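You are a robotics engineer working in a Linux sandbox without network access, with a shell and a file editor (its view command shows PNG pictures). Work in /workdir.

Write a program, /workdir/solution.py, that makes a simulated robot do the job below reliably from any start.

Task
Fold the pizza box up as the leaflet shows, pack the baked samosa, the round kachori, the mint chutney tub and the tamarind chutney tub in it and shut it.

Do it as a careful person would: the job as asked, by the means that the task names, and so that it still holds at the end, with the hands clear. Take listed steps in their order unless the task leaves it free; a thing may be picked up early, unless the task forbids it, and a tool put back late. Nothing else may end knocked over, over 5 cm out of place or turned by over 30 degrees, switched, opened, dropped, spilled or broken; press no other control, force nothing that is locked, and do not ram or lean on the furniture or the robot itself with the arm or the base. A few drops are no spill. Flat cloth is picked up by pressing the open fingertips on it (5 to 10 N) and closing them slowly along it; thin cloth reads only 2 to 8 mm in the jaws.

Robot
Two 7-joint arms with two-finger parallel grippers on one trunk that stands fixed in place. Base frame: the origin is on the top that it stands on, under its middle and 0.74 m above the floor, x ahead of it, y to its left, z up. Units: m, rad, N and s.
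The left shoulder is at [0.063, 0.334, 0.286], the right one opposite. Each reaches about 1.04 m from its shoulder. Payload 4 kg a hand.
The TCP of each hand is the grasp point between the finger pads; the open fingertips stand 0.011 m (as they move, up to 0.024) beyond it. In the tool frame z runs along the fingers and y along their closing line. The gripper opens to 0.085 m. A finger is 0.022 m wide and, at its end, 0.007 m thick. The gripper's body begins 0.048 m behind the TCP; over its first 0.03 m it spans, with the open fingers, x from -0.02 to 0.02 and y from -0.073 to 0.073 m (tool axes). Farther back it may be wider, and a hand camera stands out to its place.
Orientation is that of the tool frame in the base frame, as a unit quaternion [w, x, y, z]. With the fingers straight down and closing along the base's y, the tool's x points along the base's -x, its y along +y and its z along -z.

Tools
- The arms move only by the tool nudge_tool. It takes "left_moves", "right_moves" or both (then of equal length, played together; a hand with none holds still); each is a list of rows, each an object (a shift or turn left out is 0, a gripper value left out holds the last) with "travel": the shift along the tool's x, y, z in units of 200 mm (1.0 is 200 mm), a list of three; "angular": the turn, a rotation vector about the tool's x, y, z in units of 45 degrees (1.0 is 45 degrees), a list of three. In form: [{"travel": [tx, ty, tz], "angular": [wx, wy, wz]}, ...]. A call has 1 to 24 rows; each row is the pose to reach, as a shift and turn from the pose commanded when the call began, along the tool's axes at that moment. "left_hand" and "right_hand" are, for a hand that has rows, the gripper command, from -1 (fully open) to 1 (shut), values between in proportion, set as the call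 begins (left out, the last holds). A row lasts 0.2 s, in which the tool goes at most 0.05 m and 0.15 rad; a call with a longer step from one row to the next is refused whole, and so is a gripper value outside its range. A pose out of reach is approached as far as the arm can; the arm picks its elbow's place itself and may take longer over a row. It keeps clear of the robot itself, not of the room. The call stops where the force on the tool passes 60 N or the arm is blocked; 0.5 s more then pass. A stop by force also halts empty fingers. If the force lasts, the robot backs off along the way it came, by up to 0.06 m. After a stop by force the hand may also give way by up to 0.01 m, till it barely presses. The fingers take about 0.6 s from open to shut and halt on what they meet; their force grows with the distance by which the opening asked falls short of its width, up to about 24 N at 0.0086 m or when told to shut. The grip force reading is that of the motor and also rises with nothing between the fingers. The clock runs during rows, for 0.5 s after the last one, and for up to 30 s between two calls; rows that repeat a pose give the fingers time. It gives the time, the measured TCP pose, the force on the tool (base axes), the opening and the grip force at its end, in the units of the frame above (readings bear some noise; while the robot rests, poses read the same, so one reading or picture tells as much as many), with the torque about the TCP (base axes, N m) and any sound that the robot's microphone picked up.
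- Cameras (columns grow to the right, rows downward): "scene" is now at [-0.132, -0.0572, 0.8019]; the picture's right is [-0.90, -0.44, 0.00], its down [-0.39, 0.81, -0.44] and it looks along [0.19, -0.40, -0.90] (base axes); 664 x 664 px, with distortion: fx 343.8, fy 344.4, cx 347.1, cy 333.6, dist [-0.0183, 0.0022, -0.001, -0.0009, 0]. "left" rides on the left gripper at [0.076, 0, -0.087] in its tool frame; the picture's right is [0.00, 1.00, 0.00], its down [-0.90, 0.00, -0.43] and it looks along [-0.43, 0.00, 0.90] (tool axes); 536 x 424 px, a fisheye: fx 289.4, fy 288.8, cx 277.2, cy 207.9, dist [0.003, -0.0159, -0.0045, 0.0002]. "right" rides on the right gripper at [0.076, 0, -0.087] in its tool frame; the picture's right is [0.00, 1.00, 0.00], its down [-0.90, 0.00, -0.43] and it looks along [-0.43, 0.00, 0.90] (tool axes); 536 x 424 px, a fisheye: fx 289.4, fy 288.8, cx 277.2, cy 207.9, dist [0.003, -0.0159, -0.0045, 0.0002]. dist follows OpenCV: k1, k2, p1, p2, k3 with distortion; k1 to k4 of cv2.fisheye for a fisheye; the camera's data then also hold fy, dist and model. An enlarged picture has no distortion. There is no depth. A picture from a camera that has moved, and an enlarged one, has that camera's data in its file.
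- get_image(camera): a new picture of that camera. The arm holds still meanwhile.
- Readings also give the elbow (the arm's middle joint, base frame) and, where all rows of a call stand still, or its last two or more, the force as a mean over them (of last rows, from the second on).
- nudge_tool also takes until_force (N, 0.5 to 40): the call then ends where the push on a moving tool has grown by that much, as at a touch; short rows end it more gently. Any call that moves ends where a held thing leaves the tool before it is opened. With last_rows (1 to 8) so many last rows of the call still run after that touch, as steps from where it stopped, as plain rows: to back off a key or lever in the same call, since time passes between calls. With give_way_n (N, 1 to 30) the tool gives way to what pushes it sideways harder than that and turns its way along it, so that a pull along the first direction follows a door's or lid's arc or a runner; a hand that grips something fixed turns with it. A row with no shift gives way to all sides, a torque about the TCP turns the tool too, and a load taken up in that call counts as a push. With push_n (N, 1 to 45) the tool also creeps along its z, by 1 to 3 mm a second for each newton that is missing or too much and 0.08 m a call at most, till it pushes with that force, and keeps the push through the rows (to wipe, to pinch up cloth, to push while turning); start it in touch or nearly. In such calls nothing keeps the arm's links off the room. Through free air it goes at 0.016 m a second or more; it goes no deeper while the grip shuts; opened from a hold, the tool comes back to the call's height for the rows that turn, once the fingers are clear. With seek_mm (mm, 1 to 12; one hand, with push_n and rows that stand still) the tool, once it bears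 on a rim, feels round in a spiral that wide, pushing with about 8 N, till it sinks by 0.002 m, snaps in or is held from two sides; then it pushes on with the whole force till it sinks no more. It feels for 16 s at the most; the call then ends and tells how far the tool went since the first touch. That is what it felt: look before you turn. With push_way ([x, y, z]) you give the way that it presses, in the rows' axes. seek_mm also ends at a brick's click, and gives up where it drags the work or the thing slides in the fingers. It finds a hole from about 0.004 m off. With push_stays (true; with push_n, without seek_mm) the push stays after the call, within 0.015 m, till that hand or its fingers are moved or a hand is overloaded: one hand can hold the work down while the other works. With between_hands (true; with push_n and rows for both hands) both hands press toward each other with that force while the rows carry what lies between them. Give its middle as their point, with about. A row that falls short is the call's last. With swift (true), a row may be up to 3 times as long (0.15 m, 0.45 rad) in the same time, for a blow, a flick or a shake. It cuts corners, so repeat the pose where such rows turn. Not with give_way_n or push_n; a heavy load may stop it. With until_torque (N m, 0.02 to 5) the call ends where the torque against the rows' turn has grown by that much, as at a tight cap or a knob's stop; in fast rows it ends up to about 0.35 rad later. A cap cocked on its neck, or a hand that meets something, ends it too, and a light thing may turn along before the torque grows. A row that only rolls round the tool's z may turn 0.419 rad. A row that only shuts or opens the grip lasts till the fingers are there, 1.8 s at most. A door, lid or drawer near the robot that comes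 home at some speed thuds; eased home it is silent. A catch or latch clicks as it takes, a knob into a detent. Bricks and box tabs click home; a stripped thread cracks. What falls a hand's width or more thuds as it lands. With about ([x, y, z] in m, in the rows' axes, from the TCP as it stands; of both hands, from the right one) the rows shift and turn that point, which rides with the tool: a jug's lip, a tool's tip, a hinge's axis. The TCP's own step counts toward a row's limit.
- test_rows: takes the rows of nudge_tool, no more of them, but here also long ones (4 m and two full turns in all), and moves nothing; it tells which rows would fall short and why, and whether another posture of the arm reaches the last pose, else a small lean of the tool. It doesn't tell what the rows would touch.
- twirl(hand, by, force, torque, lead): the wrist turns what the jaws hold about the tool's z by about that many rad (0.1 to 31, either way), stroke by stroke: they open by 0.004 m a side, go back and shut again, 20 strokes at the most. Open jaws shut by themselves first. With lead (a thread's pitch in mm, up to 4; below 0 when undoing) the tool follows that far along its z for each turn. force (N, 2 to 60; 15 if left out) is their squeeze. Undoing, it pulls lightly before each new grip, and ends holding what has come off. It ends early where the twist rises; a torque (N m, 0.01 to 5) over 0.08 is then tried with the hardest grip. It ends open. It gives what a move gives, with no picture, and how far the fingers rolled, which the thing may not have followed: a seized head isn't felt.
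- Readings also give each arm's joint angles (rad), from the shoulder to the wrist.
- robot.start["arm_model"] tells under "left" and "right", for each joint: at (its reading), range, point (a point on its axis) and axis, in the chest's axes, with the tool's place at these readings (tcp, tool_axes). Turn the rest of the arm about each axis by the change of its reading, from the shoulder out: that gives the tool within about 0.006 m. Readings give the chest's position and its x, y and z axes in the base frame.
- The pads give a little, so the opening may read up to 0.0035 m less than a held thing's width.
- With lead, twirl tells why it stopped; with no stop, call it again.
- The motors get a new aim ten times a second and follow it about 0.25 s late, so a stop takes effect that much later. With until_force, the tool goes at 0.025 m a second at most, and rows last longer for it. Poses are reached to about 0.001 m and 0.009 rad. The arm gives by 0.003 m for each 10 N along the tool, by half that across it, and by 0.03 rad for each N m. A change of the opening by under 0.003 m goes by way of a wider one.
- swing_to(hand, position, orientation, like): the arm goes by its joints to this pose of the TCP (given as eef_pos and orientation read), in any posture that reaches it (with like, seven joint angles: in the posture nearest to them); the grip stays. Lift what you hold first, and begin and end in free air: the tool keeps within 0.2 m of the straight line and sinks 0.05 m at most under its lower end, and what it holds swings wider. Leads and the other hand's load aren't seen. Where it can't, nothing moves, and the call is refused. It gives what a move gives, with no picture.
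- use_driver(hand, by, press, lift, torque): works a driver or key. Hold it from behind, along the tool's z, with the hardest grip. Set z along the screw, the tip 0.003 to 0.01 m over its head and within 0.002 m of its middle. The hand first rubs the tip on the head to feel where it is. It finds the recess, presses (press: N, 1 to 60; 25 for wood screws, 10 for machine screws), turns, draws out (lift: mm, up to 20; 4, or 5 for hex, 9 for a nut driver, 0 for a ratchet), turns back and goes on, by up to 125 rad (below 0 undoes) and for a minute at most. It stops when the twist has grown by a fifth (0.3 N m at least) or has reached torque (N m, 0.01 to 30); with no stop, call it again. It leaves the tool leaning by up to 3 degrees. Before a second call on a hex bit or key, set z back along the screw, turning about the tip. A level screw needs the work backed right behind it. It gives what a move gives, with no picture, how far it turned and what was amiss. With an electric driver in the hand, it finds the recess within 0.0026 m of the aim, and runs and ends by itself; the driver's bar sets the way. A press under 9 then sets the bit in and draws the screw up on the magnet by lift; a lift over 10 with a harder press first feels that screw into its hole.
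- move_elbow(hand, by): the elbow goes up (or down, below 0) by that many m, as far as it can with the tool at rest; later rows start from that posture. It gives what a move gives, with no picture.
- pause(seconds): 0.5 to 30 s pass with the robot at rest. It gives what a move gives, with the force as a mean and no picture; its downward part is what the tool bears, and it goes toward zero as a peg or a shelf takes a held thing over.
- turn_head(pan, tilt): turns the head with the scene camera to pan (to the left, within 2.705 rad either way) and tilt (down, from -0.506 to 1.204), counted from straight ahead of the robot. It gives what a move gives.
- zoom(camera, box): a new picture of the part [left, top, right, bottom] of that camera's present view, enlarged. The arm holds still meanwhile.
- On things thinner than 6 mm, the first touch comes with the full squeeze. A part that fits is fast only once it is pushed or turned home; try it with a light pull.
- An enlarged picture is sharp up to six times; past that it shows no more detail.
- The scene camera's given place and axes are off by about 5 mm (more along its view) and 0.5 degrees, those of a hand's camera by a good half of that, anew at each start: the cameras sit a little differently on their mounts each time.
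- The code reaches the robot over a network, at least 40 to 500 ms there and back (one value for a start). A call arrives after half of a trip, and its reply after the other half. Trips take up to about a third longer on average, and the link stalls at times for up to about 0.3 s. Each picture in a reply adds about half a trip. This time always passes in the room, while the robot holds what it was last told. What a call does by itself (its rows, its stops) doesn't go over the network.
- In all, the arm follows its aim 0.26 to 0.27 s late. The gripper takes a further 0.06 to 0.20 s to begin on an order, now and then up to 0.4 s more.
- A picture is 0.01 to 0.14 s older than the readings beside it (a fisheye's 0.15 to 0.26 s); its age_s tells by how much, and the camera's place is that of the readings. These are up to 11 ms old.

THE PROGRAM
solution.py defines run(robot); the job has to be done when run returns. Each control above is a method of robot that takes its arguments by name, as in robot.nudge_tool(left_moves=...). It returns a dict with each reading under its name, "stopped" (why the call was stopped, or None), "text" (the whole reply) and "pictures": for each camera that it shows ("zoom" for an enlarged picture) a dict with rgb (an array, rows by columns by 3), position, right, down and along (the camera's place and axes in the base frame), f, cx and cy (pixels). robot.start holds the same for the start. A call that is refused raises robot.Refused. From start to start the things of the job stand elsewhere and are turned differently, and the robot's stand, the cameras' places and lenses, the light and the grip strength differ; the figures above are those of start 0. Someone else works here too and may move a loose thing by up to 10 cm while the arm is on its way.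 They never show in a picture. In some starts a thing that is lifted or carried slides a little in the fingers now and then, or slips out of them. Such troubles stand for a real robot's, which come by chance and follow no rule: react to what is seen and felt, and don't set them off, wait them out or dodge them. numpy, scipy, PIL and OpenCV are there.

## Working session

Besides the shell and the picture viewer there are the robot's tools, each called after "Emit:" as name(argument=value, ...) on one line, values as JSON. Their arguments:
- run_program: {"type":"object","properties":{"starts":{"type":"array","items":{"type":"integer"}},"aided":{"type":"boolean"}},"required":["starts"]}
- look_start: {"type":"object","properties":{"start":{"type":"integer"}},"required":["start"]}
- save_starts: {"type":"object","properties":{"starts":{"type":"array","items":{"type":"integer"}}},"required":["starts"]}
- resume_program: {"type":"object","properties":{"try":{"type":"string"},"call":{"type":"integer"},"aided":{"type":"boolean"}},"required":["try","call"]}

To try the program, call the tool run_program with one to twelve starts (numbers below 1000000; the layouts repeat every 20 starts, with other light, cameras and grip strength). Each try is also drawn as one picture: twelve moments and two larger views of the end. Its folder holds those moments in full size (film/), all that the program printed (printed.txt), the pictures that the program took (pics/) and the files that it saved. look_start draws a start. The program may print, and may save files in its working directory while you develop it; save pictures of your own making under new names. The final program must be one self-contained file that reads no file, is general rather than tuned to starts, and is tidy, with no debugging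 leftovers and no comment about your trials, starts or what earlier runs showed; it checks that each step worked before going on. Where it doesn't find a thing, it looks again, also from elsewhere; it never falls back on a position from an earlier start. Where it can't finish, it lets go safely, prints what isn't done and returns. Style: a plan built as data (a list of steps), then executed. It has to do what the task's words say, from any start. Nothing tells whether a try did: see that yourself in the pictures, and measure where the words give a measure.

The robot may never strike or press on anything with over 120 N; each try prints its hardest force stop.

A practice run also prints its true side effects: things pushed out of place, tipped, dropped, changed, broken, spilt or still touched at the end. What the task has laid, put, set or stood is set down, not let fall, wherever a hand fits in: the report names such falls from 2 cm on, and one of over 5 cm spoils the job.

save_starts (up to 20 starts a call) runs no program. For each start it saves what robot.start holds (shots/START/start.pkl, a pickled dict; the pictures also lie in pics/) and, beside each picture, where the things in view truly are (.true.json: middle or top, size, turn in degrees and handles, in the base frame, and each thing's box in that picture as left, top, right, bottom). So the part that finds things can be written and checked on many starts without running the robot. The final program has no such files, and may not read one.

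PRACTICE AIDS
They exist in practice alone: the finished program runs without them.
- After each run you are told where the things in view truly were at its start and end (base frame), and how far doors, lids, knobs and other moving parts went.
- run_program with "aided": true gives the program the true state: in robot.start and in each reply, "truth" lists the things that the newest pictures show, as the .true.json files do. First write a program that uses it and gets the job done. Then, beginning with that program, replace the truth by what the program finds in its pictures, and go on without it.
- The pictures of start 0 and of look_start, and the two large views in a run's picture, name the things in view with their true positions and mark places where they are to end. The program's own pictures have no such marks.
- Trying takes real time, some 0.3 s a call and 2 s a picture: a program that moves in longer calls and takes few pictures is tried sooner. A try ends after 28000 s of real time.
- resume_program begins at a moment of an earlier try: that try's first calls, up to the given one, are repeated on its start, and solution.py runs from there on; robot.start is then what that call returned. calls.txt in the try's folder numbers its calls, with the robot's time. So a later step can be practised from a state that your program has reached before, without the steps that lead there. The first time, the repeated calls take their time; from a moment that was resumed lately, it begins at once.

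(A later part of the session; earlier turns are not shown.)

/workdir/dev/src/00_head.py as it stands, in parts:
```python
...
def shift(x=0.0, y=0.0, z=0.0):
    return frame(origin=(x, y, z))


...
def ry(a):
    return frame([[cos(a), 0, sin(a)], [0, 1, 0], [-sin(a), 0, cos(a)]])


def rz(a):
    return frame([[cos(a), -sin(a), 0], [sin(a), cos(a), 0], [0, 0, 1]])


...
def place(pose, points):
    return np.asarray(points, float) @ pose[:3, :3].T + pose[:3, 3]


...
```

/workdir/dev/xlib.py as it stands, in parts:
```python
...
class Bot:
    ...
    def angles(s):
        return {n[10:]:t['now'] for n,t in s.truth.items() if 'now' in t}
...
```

```bash
cd /workdir && cat dev/xlib.py && cat solution.py | tail -90 && cat shots/0/pics/000_scene.true.json 2>/dev/null | head -50; ls shots/0 shots/0/*
```

```text
import json, time, pickle
import numpy as np
import cv2
from scipy.spatial.transform import Rotation as Rot
np.set_printoptions(precision=4, suppress=True, linewidth=200)
def rv(v): return Rot.from_rotvec(np.asarray(v,float)).as_matrix()
def lg(R): return Rot.from_matrix(R).as_rotvec()
def T_(R=np.eye(3),p=(0,0,0)):
    T=np.eye(4);T[:3,:3]=R;T[:3,3]=p;return T
def tr(*p): return T_(p=p)
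def rx(d): return T_(rv([np.radians(d),0,0]))
def ry(d): return T_(rv([0,np.radians(d),0]))
def rz(d): return T_(rv([0,0,np.radians(d)]))
inv=np.linalg.inv
DOWN=T_(np.diag([-1.,1,-1]))
def lerp(A,B,s):
    return T_(A[:3,:3]@rv(s*lg(A[:3,:3].T@B[:3,:3])),A[:3,3]*(1-s)+B[:3,3]*s)
class Bot:
    def __init__(s,robot):
        s.r=robot; s.last=robot.start; s.truth={}
        s.cmd={h:s.pose(h) for h in('left','right')}
        s.note(robot.start)
    def note(s,r):
        if 'right_eef_pos' in r: s.last=r
        for t in r.get('truth') or []: s.truth[t['name']]=t
        return r
    def pose(s,h):
        q=s.last[h+'_orientation'];return T_(Rot.from_quat([q[1],q[2],q[3],q[0]]).as_matrix(),s.last[h+'_eef_pos'])
    def box(s):
        b=s.truth['pizza box'];return tr(b['centre'][0],b['centre'][1],0)@rz(b['yaw'])
    def angles(s):
        return {n[10:]:t['now'] for n,t in s.truth.items() if 'now' in t}
    def go(s,h,poses,w=None,step=0.045,turn=0.14,**kw):
        if isinstance(poses,np.ndarray): poses=[poses]
        P=[];A=s.cmd[h]
        for B in poses:
            n=max(1,int(np.ceil(max(np.linalg.norm(B[:3,3]-A[:3,3])/step,np.linalg.norm(lg(A[:3,:3].T@B[:3,:3]))/turn))))
            P+=[lerp(A,B,(i+1)/n) for i in range(n)];A=B
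        while P:
            Q,P=P[:20],P[20:]
            rows=[]
            for B in Q:
                D=inv(s.cmd[h])@B
                rows.append(dict(travel=list(map(float,D[:3,3]/0.2)),angular=list(map(float,lg(D[:3,:3])/(np.pi/4)))))
            a={h+'_moves':rows}
            if w is not None: a[h+'_hand']=float(np.clip(1-2*w/0.085,-1,1))
            t0=time.time()
            r=s.note(s.r.nudge_tool(**a,**kw))
            s.dt=time.time()-t0
            if r['stopped'] and 'as was asked' not in r['stopped']: print('STOP',h,r['stopped'][:150])
            ex=[l for l in r['text'].split('\n') if 'short' in l or 'sound' in l or 'heard' in l]
            if ex: print('NOTE',ex)
            if r['stopped']:
                s.cmd[h]=s.pose(h);return r
            s.cmd[h]=Q[-1]
        return r
    def show(s,h,tag='',F=None):
        r=s.last;F=np.eye(4) if F is None else F
        M=s.pose(h);E=inv(s.cmd[h])@M
        print(tag,'t',r['time_s'],'p',(inv(F)@M)[:3,3],'err',np.round(1e3*F[:3,:3].T@(M[:3,3]-s.cmd[h][:3,3]),1),np.round(lg(E[:3,:3]),3),'F',np.round(F[:3,:3].T@r[h+'_ft_force'],1),'w',r[h+'_grip_width'],'g',r[h+'_finger_force'],r['stopped'] or '')
def tip(w): return 0.0242-0.059+np.sqrt(0.059**2-(w/2-0.005)**2)
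def lever(H,w,phi,u,z,flip=False):
    # H: x outward. inner finger's lowest corner at (u,z); phi>0 raises the outer finger
    back=0.007 if phi>0 else 0.0
    return H@tr(u,0,z)@ry(-phi)@tr(w/2+back,0,tip(w))@rz(90 if flip else -90)@DOWN
def peek(b,cam,*names):
    b.note(b.r.get_image(camera=cam));A=b.angles()
    t=b.truth['pizza box']
    print('   >>',{k:v for k,v in A.items() if abs(v)>0.5},t['centre'],t['yaw'],t['tilt'])
import json, time, pickle
import numpy as np
import cv2
from scipy.spatial.transform import Rotation as Rot
np.set_printoptions(precision=4, suppress=True, linewidth=200)
def rv(v): return Rot.from_rotvec(np.asarray(v,float)).as_matrix()
def lg(R): return Rot.from_matrix(R).as_rotvec()
def T_(R=np.eye(3),p=(0,0,0)):
    T=np.eye(4);T[:3,:3]=R;T[:3,3]=p;return T
def tr(*p): return T_(p=p)
def rx(d): return T_(rv([np.radians(d),0,0]))
def ry(d): return T_(rv([0,np.radians(d),0]))
def rz(d): return T_(rv([0,0,np.radians(d)]))
inv=np.linalg.inv
DOWN=T_(np.diag([-1.,1,-1]))
def lerp(A,B,s):
    return T_(A[:3,:3]@rv(s*lg(A[:3,:3].T@B[:3,:3])),A[:3,3]*(1-s)+B[:3,3]*s)
class Bot:
    def __init__(s,robot):
        s.r=robot; s.last=robot.start; s.truth={}
        s.cmd={h:s.pose(h) for h in('left','right')}
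        s.note(robot.start)
    def note(s,r):
        if 'right_eef_pos' in r: s.last=r
        for t in r.get('truth') or []: s.truth[t['name']]=t
        return r
    def pose(s,h):
        q=s.last[h+'_orientation'];return T_(Rot.from_quat([q[1],q[2],q[3],q[0]]).as_matrix(),s.last[h+'_eef_pos'])
    def box(s):
        b=s.truth['pizza box'];return tr(b['centre'][0],b['centre'][1],0)@rz(b['yaw'])
    def angles(s):
        return {n[10:]:t['now'] for n,t in s.truth.items() if 'now' in t}
    def go(s,h,poses,w=None,step=0.045,turn=0.14,**kw):
        if isinstance(poses,np.ndarray): poses=[poses]
        P=[];A=s.cmd[h]
        for B in poses:
            n=max(1,int(np.ceil(max(np.linalg.norm(B[:3,3]-A[:3,3])/step,np.linalg.norm(lg(A[:3,:3].T@B[:3,:3]))/turn))))
            P+=[lerp(A,B,(i+1)/n) for i in range(n)];A=B
        while P:
            Q,P=P[:20],P[20:]
            rows=[]
            for B in Q:
                D=inv(s.cmd[h])@B
                rows.append(dict(travel=list(map(float,D[:3,3]/0.2)),angular=list(map(float,lg(D[:3,:3])/(np.pi/4)))))
            a={h+'_moves':rows}
            if w is not None: a[h+'_hand']=float(np.clip(1-2*w/0.085,-1,1))
            t0=time.time()
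            r=s.note(s.r.nudge_tool(**a,**kw))
            s.dt=time.time()-t0
            if r['stopped'] and 'as was asked' not in r['stopped']: print('STOP',h,r['stopped'][:150])
            ex=[l for l in r['text'].split('\n') if 'short' in l or 'sound' in l or 'heard' in l]
            if ex: print('NOTE',ex)
            if r['stopped']:
                s.cmd[h]=s.pose(h);return r
            s.cmd[h]=Q[-1]
        return r
    def show(s,h,tag='',F=None):
        r=s.last;F=np.eye(4) if F is None else F
        M=s.pose(h);E=inv(s.cmd[h])@M
        print(tag,'t',r['time_s'],'p',(inv(F)@M)[:3,3],'err',np.round(1e3*F[:3,:3].T@(M[:3,3]-s.cmd[h][:3,3]),1),np.round(lg(E[:3,:3]),3),'F',np.round(F[:3,:3].T@r[h+'_ft_force'],1),'w',r[h+'_grip_width'],'g',r[h+'_finger_force'],r['stopped'] or '')
def tip(w): return 0.0242-0.059+np.sqrt(0.059**2-(w/2-0.005)**2)
def lever(H,w,phi,u,z,flip=False):
    # H: x outward. inner finger's lowest corner at (u,z); phi>0 raises the outer finger
    back=0.007 if phi>0 else 0.0
    return H@tr(u,0,z)@ry(-phi)@tr(w/2+back,0,tip(w))@rz(90 if flip else -90)@DOWN
def peek(b,cam,*names):
    b.note(b.r.get_image(camera=cam));A=b.angles()
    t=b.truth['pizza box']
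    print('   >>',{k:v for k,v in A.items() if abs(v)>0.5},t['centre'],t['yaw'],t['tilt'])
def run(robot):
    b=Bot(robot);log=[]
    def pk(p,az,tilt): return tr(*p)@rz(az)@ry(tilt)@DOWN
    S={'left':[((0.35,0.0,0.25),0,0),((0.3,-0.1,0.15),-60,-20),((0.3,-0.3,0.1),-90,-45),((0.36,-0.35,0.1),-90,-45),((0.2,-0.35,0.1),-90,-45),((0.25,-0.5,0.1),-90,-55),((0.3,-0.1,0.2),-90,-20),((0.45,0.1,0.25),0,0)],
       'right':[((0.45,-0.3,0.25),0,0),((0.35,-0.45,0.1),60,-10),((0.3,-0.45,0.08),90,-30),((0.17,-0.45,0.08),90,-40),((0.2,-0.45,0.08),150,-40),((0.3,-0.3,0.08),180,-30),((0.3,-0.1,0.1),90,0),((0.45,-0.3,0.25),0,0)]}
    for h in('right','left'):
        if h=='left': b.go('right',[pk((0.55,-0.65,0.3),0,0)])
        for p,az,t in S[h]:
            A=b.cmd[h];q0=b.last[h+'_joint angles'];Bp=pk(p,az,t)
            t0=b.last['time_s'];b.go(h,[Bp]);b.show(h)
            log.append((h,A,Bp,q0,b.last[h+'_joint angles'],b.last[h+'_elbow'],b.pose(h)))
    t0=time.time();r=b.note(robot.swing_to(hand='left',position=[0.4,0.0,0.2],orientation=[0,0.7071,0.7071,0],like=[0.7,0.5,0,1.5,0,1.2,0]));print(r['text'],time.time()-t0)
    pickle.dump((log,robot.start['arm_model']),open('log.pkl','wb'))
{"time_s": 0.0, "things": [{"name": "pizza box", "centre": [0.184, -0.682, 0.002], "size": [0.183, 0.193, 0.003], "yaw": -174.0, "tilt": 0, "foot_top_z": [0.0, 0.003], "box": [314, 210, 381, 275]}, {"name": "baked samosa", "centre": [0.186, -0.438, 0.013], "size": [0.058, 0.055, 0.026], "yaw": 79.0, "tilt": 0, "foot_top_z": [0.0, 0.026]}, {"name": "pizza box inside", "top": [0.184, -0.684, 0.003], "size": [0.156, 0.156], "yaw": -174.0}, {"name": "round kachori", "centre": [0.326, -0.357, 0.014], "size": [0.056, 0.053, 0.027], "yaw": 140.0, "tilt": 0, "foot_top_z": [0.0, 0.027], "box": [228, 294,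 250, 314]}, {"name": "mint chutney tub", "centre": [0.261, -0.263, 0.016], "size": [0.048, 0.048, 0.032], "yaw": -21.0, "tilt": 0, "foot_top_z": [0.0, 0.032], "box": [228, 331, 249, 352]}, {"name": "tamarind chutney tub", "centre": [0.237, -0.346, 0.016], "size": [0.048, 0.048, 0.032], "yaw": 64.0, "tilt": 0, "foot_top_z": [0.0, 0.032], "box": [255, 310, 273, 329]}, {"name": "pizza box left front ear", "centre": [0.288, -0.549, 0.002], "handles": [[0.276, -0.527, 0.002]], "moves": "turns", "axis": [0.99, 0.1, 0.0], "pivot": [0.292, -0.578, 0.002], "now": -0.0, "shut_open": [90.0, 0.0], "box": [280, 250, 297, 271]}, {"name": "pizza box left side", "centre": [0.301, -0.671, 0.002], "moves": "turns", "axis": [0.1, -0.99, 0.0], "pivot": [0.275, -0.673, 0.002], "now": 0.0, "shut_open": [90.0, 0.0], "box": [285, 207, 326, 251]}, {"name": "pizza box left back ear", "centre": [0.313, -0.792, 0.002], "handles": [[0.305, -0.815, 0.002]], "moves": "turns", "axis": [-0.99, -0.1, 0.0], "pivot": [0.311, -0.763, 0.002], "now": 0.0, "shut_open": [90.0, 0.0], "box": [311, 195, 332, 210]}, {"name": "pink cone lid", "centre": [0.295, -0.075, 0.01], "size": [0.052, 0.052, 0.019], "yaw": 90.0, "tilt": 0, "foot_top_z": [0.0, 0.019], "box": [170, 392, 195, 415]}, {"name": "brown cone lid", "centre": [0.295, 0.015, 0.01], "size": [0.052, 0.052, 0.019], "yaw": 90.0, "tilt": 0, "foot_top_z": [0.0, 0.019], "box": [145, 426, 171, 450]}, {"name": "pizza box front wall", "centre": [0.172, -0.561, 0.002], "moves": "turns", "axis": [0.99, 0.1, 0.0], "pivot": [0.174, -0.586, 0.002], "now": -0.0, "shut_open": [90.0, 0.0], "box": [293, 261, 360, 289]}, {"name": "pizza box wall top", "centre": [0.169, -0.532, 0.002], "moves": "turns", "axis": [0.99, 0.1, 0.0], "pivot": [0.169, -0.536, 0.002], "now": -0.0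, "shut_open": [90.0, 0.0]}, {"name": "pizza box inner wall", "centre": [0.166, -0.504, 0.002], "handles": [[0.164, -0.487, 0.002]], "moves": "turns", "axis": [0.99, 0.1, 0.0], "pivot": [0.169, -0.529, 0.002], "now": 0.0, "shut_open": [90.0, 0.0], "box": [287, 271, 351, 304]}, {"name": "chocolate kulfi cone", "centre": [0.19, -0.03, 0.056], "size": [0.044, 0.044, 0.1], "yaw": 90.0, "tilt": 0, "foot_top_z": [0.006, 0.106], "box": [179, 422, 208, 445]}, {"name": "mango kulfi cone", "centre": [0.19, -0.095, 0.056], "size": [0.044, 0.044, 0.1], "yaw": 90.0, "tilt": 0, "foot_top_z": [0.006, 0.106], "box": [199, 394, 226, 418]}]}shots/0/start.pkl

shots/0:
pics
start.pkl

shots/0/pics:
000_left.json
000_left.png
000_left.true.json
000_right.json
000_right.png
000_right.true.json
000_scene.json
000_scene.png
000_scene.true.json
```

```bash
cd /workdir && cat dev/e4.py dev/e5.py | head -150; cat dev/mont.py; ls my pics start0/pics; ls runs/014_start7 runs/014_start7/pics | head -40
```

```text
from PIL import Image
def zoom_at(b,cam,P,half):
    r=b.note(b.r.get_image(camera=cam));c=r['pictures'][cam]
    d=np.array(P)-c['position'];v=np.array([[d@c['right'],d@c['down'],d@c['along']]])
    K=np.array([[c['f'],0,c['cx']],[0,c['fy'],c['cy']],[0,0,1]])
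    uv=cv2.fisheye.projectPoints(v[None],np.zeros(3),np.zeros(3),K,np.array(c['dist']))[0][0,0]
    return b.r.zoom(camera=cam,box=[int(uv[0]-half),int(uv[1]-half*.8),int(uv[0]+half),int(uv[1]+half*.8)])['pictures']['zoom']['rgb']
def run(robot):
    b=Bot(robot)
    P=np.array([0.45,-0.1,0.25])
    C=tr(*P)@rx(-90+25)@rz(90)@DOWN
    # camera axis horizontal, looking along -y at P
    cam=T_(np.array([[0,-0.9025,-0.4307],[1,0,0],[0,-0.4307,0.9025]]),[0.076,0,-0.087])
    want=T_(np.array([[-1,0,0],[0,0,-1],[0,-1,0.]]),P+[0,0.24,0.0])
    ims=[]
    b.go('left',[want@inv(cam)],w=0.085);b.show('left')
    for yaw,w in((90,0.05),(0,0.05),(90,0.0)):
        b.go('right',[tr(*P)@rz(yaw)@DOWN]*3,w=w);b.show('right')
        ims.append(zoom_at(b,'left',P+[0,0,0.01],70))
    ims.append(zoom_at(b,'left',P+[0,0,0.06],170))
    Image.fromarray(np.vstack([np.hstack(ims[:2]),np.hstack(ims[2:])])).save('fing.png')
def run(robot):
    b=Bot(robot);log=[]
    def pk(p,az,tilt): return tr(*p)@rz(az)@ry(tilt)@DOWN
    S={'left':[((0.35,0.0,0.25),0,0),((0.3,-0.1,0.15),-60,-20),((0.3,-0.3,0.1),-90,-45),((0.36,-0.35,0.1),-90,-45),((0.2,-0.35,0.1),-90,-45),((0.25,-0.5,0.1),-90,-55),((0.3,-0.1,0.2),-90,-20),((0.45,0.1,0.25),0,0)],
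       'right':[((0.45,-0.3,0.25),0,0),((0.35,-0.45,0.1),60,-10),((0.3,-0.45,0.08),90,-30),((0.17,-0.45,0.08),90,-40),((0.2,-0.45,0.08),150,-40),((0.3,-0.3,0.08),180,-30),((0.3,-0.1,0.1),90,0),((0.45,-0.3,0.25),0,0)]}
    for h in('right','left'):
        if h=='left': b.go('right',[pk((0.55,-0.65,0.3),0,0)])
        for p,az,t in S[h]:
            A=b.cmd[h];q0=b.last[h+'_joint angles'];Bp=pk(p,az,t)
            t0=b.last['time_s'];b.go(h,[Bp]);b.show(h)
            log.append((h,A,Bp,q0,b.last[h+'_joint angles'],b.last[h+'_elbow'],b.pose(h)))
    t0=time.time();r=b.note(robot.swing_to(hand='left',position=[0.4,0.0,0.2],orientation=[0,0.7071,0.7071,0],like=[0.7,0.5,0,1.5,0,1.2,0]));print(r['text'],time.time()-t0)
    pickle.dump((log,robot.start['arm_model']),open('log.pkl','wb'))
import sys,numpy as np
from PIL import Image,ImageDraw
# usage: mont.py cols size files...
cols=int(sys.argv[1]);S=int(sys.argv[2]);fs=sys.argv[3:]
ims=[Image.open(f).convert('RGB') for f in fs]
ims=[i.resize((S,int(S*i.height/i.width))) for i in ims]
H=max(i.height for i in ims);rows=(len(ims)+cols-1)//cols
M=Image.new('RGB',(cols*S,rows*H))
for k,(i,f) in enumerate(zip(ims,fs)):
    ImageDraw.Draw(i).text((3,3),f.split('/')[-1][:-4],fill=(255,255,0));M.paste(i,(k%cols*S,k//cols*H))
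M.save('/workdir/my/a.png')
my:
a.png
leaf.png
m0.png
m1.png

pics:

start0/pics:
000_left.json
000_left.png
000_right.json
000_right.png
000_scene.json
000_scene.png
runs/014_start7:
calls.txt
film
film.png
pics
printed.txt
solution.py

runs/014_start7/pics:
000_left.json
000_left.png
000_right.json
000_right.png
000_scene.json
000_scene.png
011_right.json
011_right.png
013_right.json
013_right.png
015_right.json
015_right.png
018_right.json
018_right.png
020_right.json
020_right.png
023_right.json
023_right.png
025_right.json
025_right.png
028_right.json
028_right.png
030_right.json
030_right.png
033_right.json
033_right.png
035_right.json
035_right.png
038_right.json
038_right.png
040_right.json
```

View /workdir/start0/pics/000_scene.png

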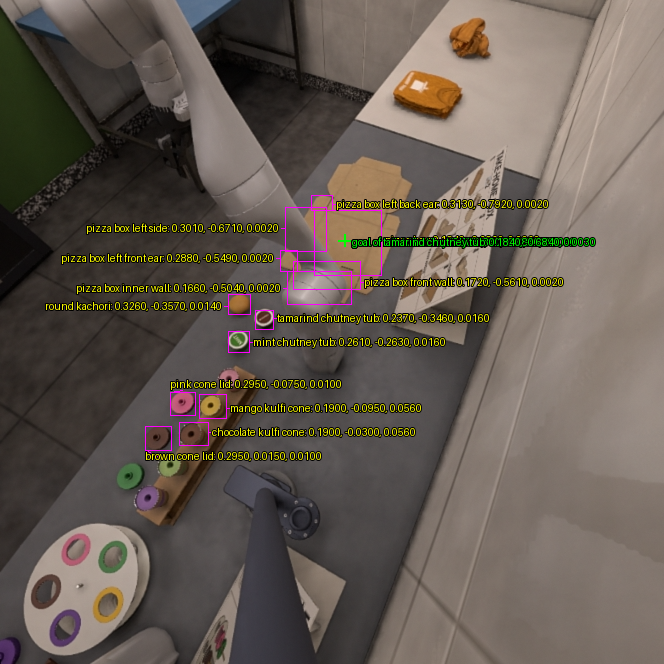

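View /workdir/my/leaf.png

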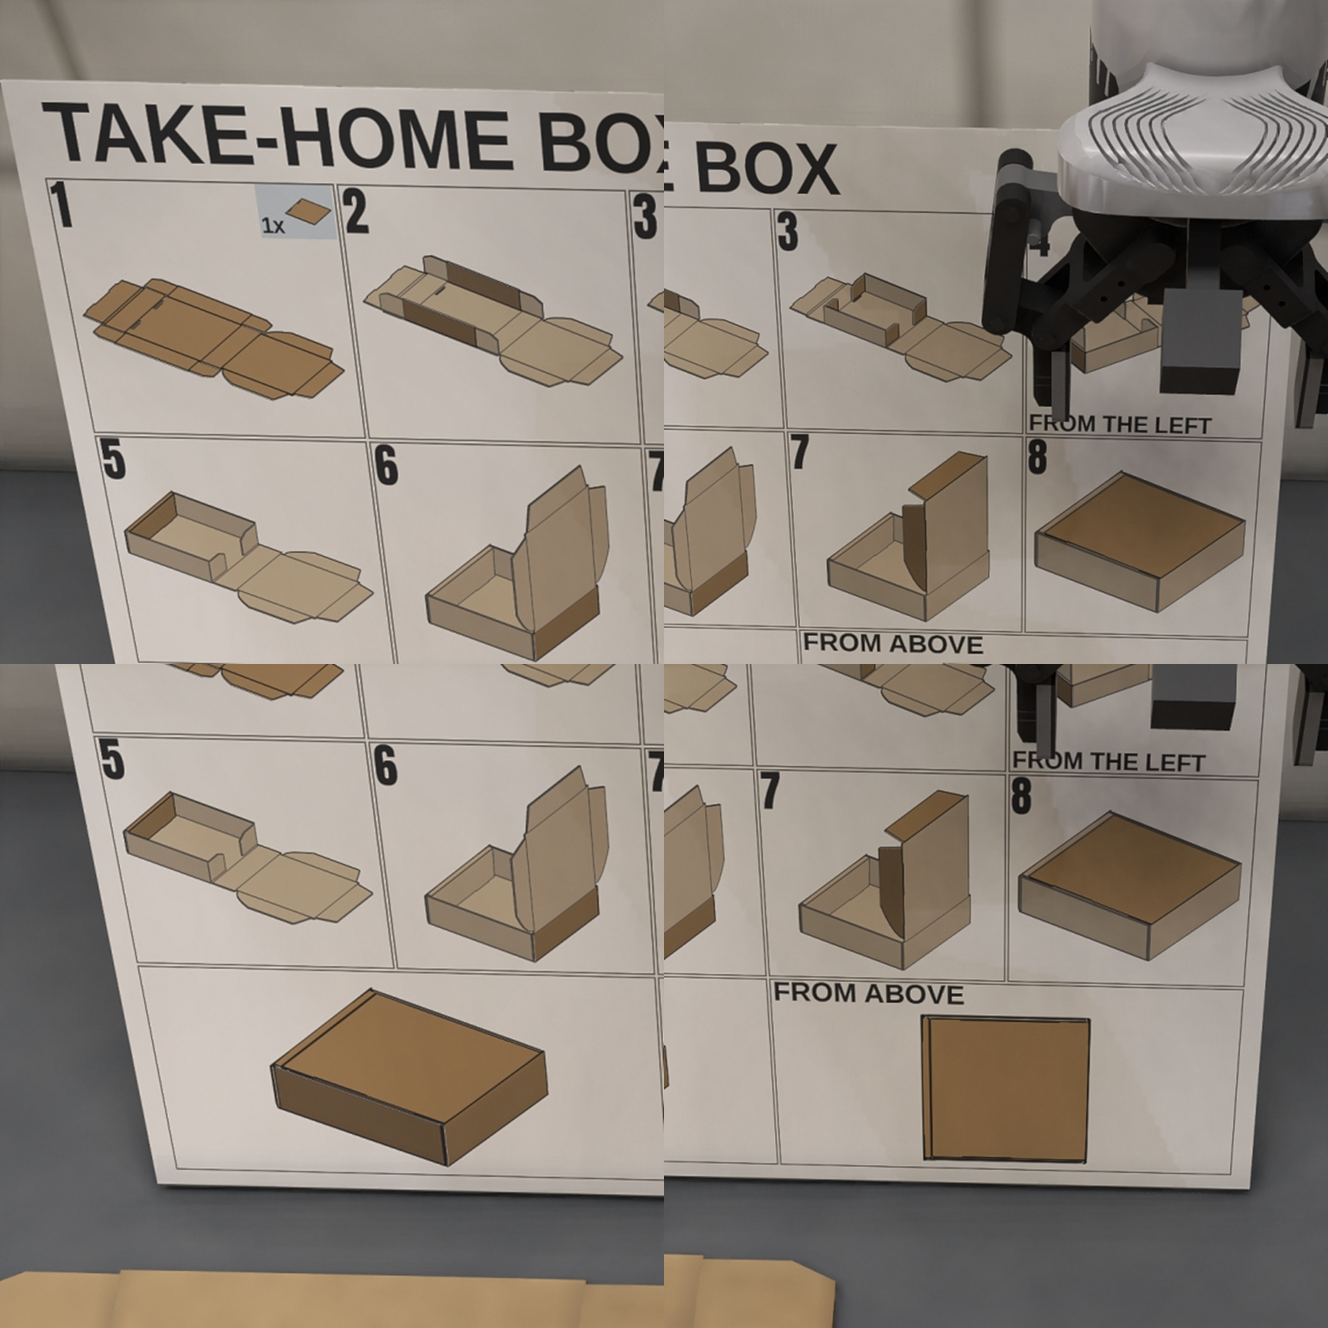

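```bash
cd /workdir && cat runs/014_start7/solution.py | sed -n '68,140p'; cat runs/014_start7/printed.txt | cut -c1-260; cat runs/014_start7/calls.txt | cut -c1-100 | head -20
```

```text
    t=b.truth['pizza box']
    print('   >>',{k:v for k,v in A.items() if abs(v)>0.5},t['centre'],t['yaw'],t['tilt'])
def run(robot):
    b=Bot(robot);B=b.box();h='right';g='left'
    L=0.051
    hold=B@tr(0.03,-0.04,0.003)@rx(45)@tr(0,0,0.0242)@rz(90)@DOWN
    b.go(g,[tr(0,0,0.15)@hold,tr(0,0,0.02)@hold],w=0.0)
    b.go(g,[tr(0,0,-0.01)@hold],until_force=5,step=0.004)
    b.go(g,[tr(0,0,-0.015)@b.cmd[g]]*2)
    H=B@rz(180)@tr(0.0915,-0.03,0)
    def fing(u,z,lean=0): return H@tr(u,0,z)@ry(lean)@tr(0.0075,0,0.0242)@rz(90)@DOWN
    b.go(h,[fing(L+0.01,0.15),fing(L+0.008,0.01)],w=0.0)
    def edge(th,pre,hh): return fing(L*np.cos(np.radians(th))+0.0015*np.sin(np.radians(th))-pre,L*np.sin(np.radians(th))+0.0015-hh)
    def arc(th,r): return fing(r*np.cos(np.radians(th))+0.0015*np.sin(np.radians(th)),r*np.sin(np.radians(th))+0.0015)
    def rep(tag):
        b.note(b.r.get_image(camera='right'));a=b.angles()['left side'];F=H[:3,:3].T@b.last['right_ft_force']
        p=(inv(H)@b.pose(h)@tr(0,0,0.0242))[:3,3]
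        print(tag,a,'F',F.round(1),'tip',p.round(4),'Ft %.1f'%(F[0]*np.sin(np.radians(a))-F[2]*np.cos(np.radians(a))),b.last['left_ft_force'])
    pre=0.010
    b.go(h,[fing(L+0.008,0.01),fing(L+0.008,-0.001)],step=0.01)
    b.go(h,[fing(L-pre,-0.0005)],step=0.006)
    b.go(h,[edge(t,pre,0.002) for t in (5,12,20,30,38,45,45,45)]);rep('45')
    b.go(h,[edge(t,0.004,0.003) for t in (35,25)]+[edge(20,-0.006,0.005)]*2);rep('back')
    for TH in (60,75,90,105,120,135,150):
        t0=b.angles()['left side'];H=b.box()@rz(180)@tr(0.0915,-0.03,0)
        hh=0.005
        P=[edge(t,0.005,hh) if t<88 else arc(t+3,0.043) for t in list(np.arange(t0,TH,10))+[TH]*3]
        b.go(h,[edge(t0,-0.006,hh)]+P);rep(TH)
        b.go(h,[edge(t,-0.001,hh) if t<88 else arc(t,0.043) for t in np.arange(TH-8,t0,-10)]+[edge(t0,-0.008,hh)]*2);rep('back')
    b.note(robot.pause(seconds=10));rep('later')
45 8.1 F [-0.7  0.5 -0.3] tip [0.0352 0.0007 0.0354] Ft 0.2 [-2.0, 8.6, 33.4]
back 8.1 F [ 0.5 -0.  -0.8] tip [0.061  0.0022 0.0136] Ft 0.9 [-2.3, 7.9, 30.8]
60 60.4 F [ 5.1 -0.4  0.6] tip [0.031  0.0003 0.0411] Ft 4.1 [-3.0, 6.7, 32.0]
back 21.6 F [-0.1 -0.3 -0.1] tip [ 0.0664 -0.0003  0.003 ] Ft 0.0 [-3.8, 6.9, 31.9]
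75 76.8 F [ 5.6 -3.1  3.6] tip [ 0.0187 -0.0004  0.0462] Ft 4.6 [-2.8, 6.9, 31.7]
back 28.4 F [-0.5 -0.2 -0.3] tip [0.0638 0.0015 0.0152] Ft 0.0 [-2.3, 7.3, 31.7]
90 87.7 F [3.4 0.9 1.7] tip [0.0097 0.0006 0.0464] Ft 3.3 [-3.3, 6.8, 32.2]
back 43.7 F [ 0.4 -0.   0.7] tip [0.0621 0.0012 0.0191] Ft -0.2 [-3.1, 6.3, 31.1]
105 102.8 F [2.5 0.1 7.5] tip [-0.003   0.0008  0.0454] Ft 4.1 [-3.4, 5.8, 30.9]
back 50.0 F [0.1 0.9 0.4] tip [0.0534 0.0001 0.0314] Ft -0.2 [-3.0, 5.6, 31.0]
120 119.8 F [-0.9 -0.5  8.9] tip [-0.0154  0.0007  0.0402] Ft 3.6 [-2.7, 5.9, 31.2]
back 51.0 F [-0.9 -0.4 -0.1] tip [ 0.048  -0.0007  0.0344] Ft -0.7 [-3.2, 5.2, 31.3]
135 135.5 F [ 0.3 -2.9  7. ] tip [-0.0242  0.0007  0.0317] Ft 5.2 [-3.5, 6.2, 31.1]
back 70.7 F [-0.5  0.4 -0.1] tip [ 0.0485 -0.0003  0.0345] Ft -0.4 [-3.4, 5.5, 30.6]
NOTE ['right hand out of reach, approached as far as the arm can: row 10 (row 10: joint 4 at its end (1 is at the shoulder); short by 0.007 m and 0.0 rad)']
150 136.8 F [ 1.9 -1.5  7.7] tip [-0.0243  0.0006  0.0293] Ft 6.9 [-2.2, 5.4, 29.4]
back 74.5 F [-0.6  0.8  0.2] tip [0.0376 0.0001 0.0503] Ft -0.6 [-3.0, 5.3, 31.1]
later 74.5 F [0.2 0.9 0.7] tip [0.0375 0.0002 0.0503] Ft 0.0 [-2.6, 5.0, 30.6]
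1 5.2 s nudge_tool
2 6.9 s nudge_tool
3 8.0 s nudge_tool
4 11.5 s nudge_tool
5 12.7 s nudge_tool
6 14.2 s nudge_tool
7 16.5 s nudge_tool
8 16.6 s get_image
9 18.1 s nudge_tool
10 18.3 s get_image
11 21.0 s nudge_tool
12 21.1 s get_image
13 23.3 s nudge_tool
14 23.4 s get_image
15 26.2 s nudge_tool
16 26.3 s get_image
17 28.4 s nudge_tool
18 28.6 s get_image
19 31.5 s nudge_tool
20 31.6 s get_image
```

```bash
cd /workdir && python3 -c "
import json,glob
for s in (7,13,3,11,2,4):
    T={}
    for f in glob.glob(f'shots/{s}/pics/*.true.json'):
        for t in json.load(open(f))['things']: T[t['name']]=t
    print(s,[(n[:8],t['centre'][:2]) for n,t in T.items() if not n.startswith('pizza box ') and 'kulfi' not in n])
print({n:(t.get('pivot'),t.get('handles'),t.get('shut_open')) for n,t in T.items() if n.startswith('pizza box ')})
"; head -5 runs/014_start7/printed.txt >/dev/null; python3 -c "
import pickle
s=pickle.load(open('/workdir/shots/7/start.pkl','rb'));print(s['left_eef_pos'],s['right_eef_pos'])
s=pickle.load(open('/workdir/shots/13/start.pkl','rb'));print(s['left_eef_pos'],s['right_eef_pos'])"
```

```text
7 [('pizza bo', [0.18, -0.152]), ('baked sa', [0.145, 0.118]), ('round ka', [0.352, 0.093]), ('mint chu', [0.13, 0.218]), ('tamarind', [0.322, 0.194]), ('pink con', [0.295, 0.425])]
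13 [('pizza bo', [0.27, -0.238]), ('baked sa', [0.245, -0.006]), ('round ka', [0.119, 0.114]), ('mint chu', [0.227, 0.092]), ('tamarind', [0.164, 0.242])]
3 [('pizza bo', [0.246, -0.214]), ('baked sa', [0.037, 0.167]), ('round ka', [0.287, 0.276]), ('mint chu', [0.167, 0.204]), ('tamarind', [0.356, 0.193]), ('pink con', [0.295, 0.425]), ('brown co', [0.295, 0.515])]
11 [('pizza bo', [0.233, 0.261]), ('baked sa', [0.12, 0.08]), ('round ka', [0.149, -0.204]), ('mint chu', [0.113, -0.043]), ('tamarind', [0.203, -0.103]), ('box leaf', [0.512, 0.138])]
2 [('pizza bo', [0.243, -0.358]), ('baked sa', [0.271, 0.038]), ('round ka', [0.348, 0.154]), ('mint chu', [0.146, 0.121]), ('tamarind', [0.184, -0.106])]
4 [('pizza bo', [0.242, -0.309]), ('baked sa', [0.185, 0.033]), ('round ka', [0.094, -0.053]), ('mint chu', [0.355, -0.079]), ('tamarind', [0.19, 0.127])]
{'pizza box inside': (None, None, None), 'pizza box left lid wing': ([0.387, -0.518, 0.002], [[0.425, -0.524, 0.002]], [90.0, 0.0]), 'pizza box left back ear': ([0.38, -0.369, 0.002], [[0.382, -0.421, 0.002]], [90.0, 0.0]), 'pizza box lid': ([0.28, -0.452, 0.002], None, [90.0, 0.0]), 'pizza box back wall': ([0.267, -0.402, 0.002], None, [90.0, 0.0]), 'pizza box lid flap': ([0.327, -0.628, 0.002], [[0.335, -0.662, 0.002]], [90.0, 0.0]), 'pizza box left side': ([0.331, -0.285, 0.002], None, [90.0, 0.0]), 'pizza box left front ear': ([0.333, -0.189, 0.002], [[0.309, -0.141, 0.002]], [90.0, 0.0]), 'pizza box right lid wing': ([0.219, -0.562, 0.002], [[0.189, -0.586, 0.002]], [90.0, 0.0]), 'pizza box right back ear': ([0.152, -0.429, 0.002], [[0.17, -0.476, 0.002]], [90.0, 0.0])}
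[0.3952, 0.2353, 0.3146] [0.4481, -0.1048, 0.2321]
[0.4527, 0.0808, 0.2717] [0.4707, -0.3397, 0.2626]
```

```bash
cd /workdir && for d in runs/00[2-9]* runs/010*; do echo $d $(ls $d/pics/*.png | xargs -n1 basename | tr '\n' ' '); done; cat runs/008_start7/pics/000_right.json
```

```text
runs/002_start11 000_left.png 000_right.png 000_scene.png 001_zoom.png 002_zoom.png 003_zoom.png 004_zoom.png 005_zoom.png 006_zoom.png
runs/003_start0 000_left.png 000_right.png 000_scene.png 002_right.png
runs/004_start0 000_left.png 000_right.png 000_scene.png 003_right.png 006_right.png 008_right.png 010_right.png 012_right.png 015_right.png 017_right.png 019_right.png 021_right.png 024_right.png 026_right.png 029_right.png
runs/005_start0 000_left.png 000_right.png 000_scene.png 005_right.png 007_right.png 009_right.png 012_right.png 017_right.png 019_right.png 022_right.png 025_right.png 030_right.png 032_right.png 034_right.png 037_right.png 039_right.png 041_right.png 044_right.png 047_right.png
runs/006_start0 000_left.png 000_right.png 000_scene.png 006_right.png 009_right.png 015_right.png 019_right.png 024_right.png 027_right.png 029_right.png 032_right.png 035_right.png
runs/007_start0 033_right.png 040_right.png 044_right.png 053_right.png 057_right.png 068_right.png 072_right.png 085_right.png 088_right.png 104_right.png 107_right.png 110_right.png
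runs/008_start7 000_left.png 000_right.png 000_scene.png 010_right.png 012_right.png 016_right.png 018_right.png 020_right.png 023_right.png 025_right.png 027_right.png 030_right.png 032_right.png 034_right.png 037_right.png 039_right.png 041_right.png 044_right.png 046_right.png
runs/009_start7 000_left.png 000_right.png 000_scene.png 004_left.png 005_zoom.png 007_left.png 008_zoom.png 011_left.png 012_zoom.png 013_left.png
runs/010_start7 000_left.png 000_right.png 000_scene.png 010_right.png 013_right.png 017_right.png 020_right.png 022_right.png 024_right.png 026_right.png 029_right.png 031_right.png 033_right.png 036_right.png 038_right.png 040_right.png 043_right.png 045_right.png 047_right.png 050_right.png 052_right.png
{"position": [0.3717, -0.1037, 0.3193], "right": [0.0005, 1.0, 0.0011], "down": [0.9015, -0.001, 0.4327], "along": [0.4327, 0.0008, -0.9015], "f": 289.4, "cx": 277.2, "cy": 207.9, "fy": 288.8, "dist": [0.003, -0.0159, -0.0045, 0.0002], "model": "fisheye", "age_s": 0.169}
```

```bash
cd /workdir && cat > dev/src/20_box.py <<'EOF'


# ---------------------------------------------------------------- the box
# The box's frame lies on the counter under the floor's middle, with y towards the lid. A panel's
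# frame lies in the middle of its crease, with x out to its free edge and z out of its inner face.

CARD = 0.003
Panel = namedtuple("Panel", "parent crease outline")


def mirrored(*corners):
    return np.array(list(corners) + [(x, -y) for x, y in reversed(corners)])


def make_panels():
    ear = np.array([(0, -0.0225), (0.055, -0.0225), (0.055, 0.008), (0.040, 0.0225), (0, 0.0225)])
    wing = np.array([(0, -0.088), (0.034, -0.088), (0.040, -0.078), (0.040, 0.030), (0.028, 0.062), (0, 0.088)])
    panels = {
        "floor": Panel(None, shift(z=CARD / 2), mirrored((-0.0915, 0.0965), (0.0915, 0.0965))),
        "front wall": Panel("floor", shift(y=-0.0965) @ rz(-90), mirrored((0, 0.0915), (0.051, 0.0915))),
        "wall top": Panel("front wall", shift(0.051), mirrored((0, 0.0885), (0.0067, 0.0885))),
        "inner wall": Panel("wall top", shift(0.0067), mirrored((0, 0.087), (0.049, 0.087))),
        "back wall": Panel("floor", shift(y=0.0965) @ rz(90), mirrored((0, 0.0915), (0.0512, 0.0915))),
        "lid": Panel("back wall", shift(0.0512), mirrored((0, 0.087), (0.1826, 0.087))),
        "flap": Panel("lid", shift(0.1826), mirrored((0, 0.083), (0.043, 0.070))),
    }
    for name, s in (("right", 1), ("left", -1)):
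        side = name + " side"
        panels[side] = Panel("floor", shift(s * 0.0915) @ rz(90 - s * 90), mirrored((0, 0.0935), (0.051, 0.0935)))
        for end, e in (("front", -s), ("back", s)):
            panels[f"{name} {end} ear"] = Panel(side, shift(0.027, e * 0.0935) @ rz(e * 90), ear * (1, -e))
        panels[name + " wing"] = Panel("lid", shift(0.0913, -s * 0.087) @ rz(-s * 90), wing * (1, -s))
    return panels


PANELS = make_panels()


def panel_poses(pose, angles):
    poses = {None: pose}
    for name, panel in PANELS.items():
        poses[name] = poses[panel.parent] @ panel.crease @ ry(-angles.get(name, 0.0))
    return poses
EOF
cat > dev/ov.py <<'EOF'
import sys,json
exec(open('/workdir/dev/src/00_head.py').read()+open('/workdir/dev/src/20_box.py').read())
from PIL import Image
def proj(c,P):
    d=P-np.array(c['position']);v=np.stack([d@c['right'],d@c['down'],d@c['along']],-1)
    r=np.hypot(v[...,0],v[...,1]);th=np.arctan2(r,v[...,2]);k=c['dist']
    td=th*(1+k[0]*th**2+k[1]*th**4+k[2]*th**6+k[3]*th**8)
    return np.stack([c['cx']+c['f']*v[...,0]*td/r,c['cy']+c['fy']*v[...,1]*td/r],-1)
f='/workdir/runs/003_start0/pics/002_right'
c=json.load(open(f+'.json'));im=np.array(Image.open(f+'.png').convert('RGB'))
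B=shift(0.184,-0.682)@rz(-174)
s=0.0004
Y,X=np.meshgrid(np.arange(-0.22,0.39,s),np.arange(-0.16,0.16,s))
uv=proj(c,place(B,np.stack([X,Y,X*0+0.003],-1))).astype(np.float32)
out=cv2.remap(im,uv[...,0],uv[...,1],cv2.INTER_CUBIC)
for n,p in panel_poses(np.eye(4),{}).items():
    if n:
        q=place(p,np.c_[PANELS[n].outline,np.zeros(len(PANELS[n].outline))])
        cv2.polylines(out,[np.int32(np.c_[(q[:,1]+0.22)/s,(q[:,0]+0.16)/s])],True,(0,0,255),1)
Image.fromarray(out).save('/workdir/my/a.png')
EOF
python3 dev/ov.py
```

```text
(no output)
```

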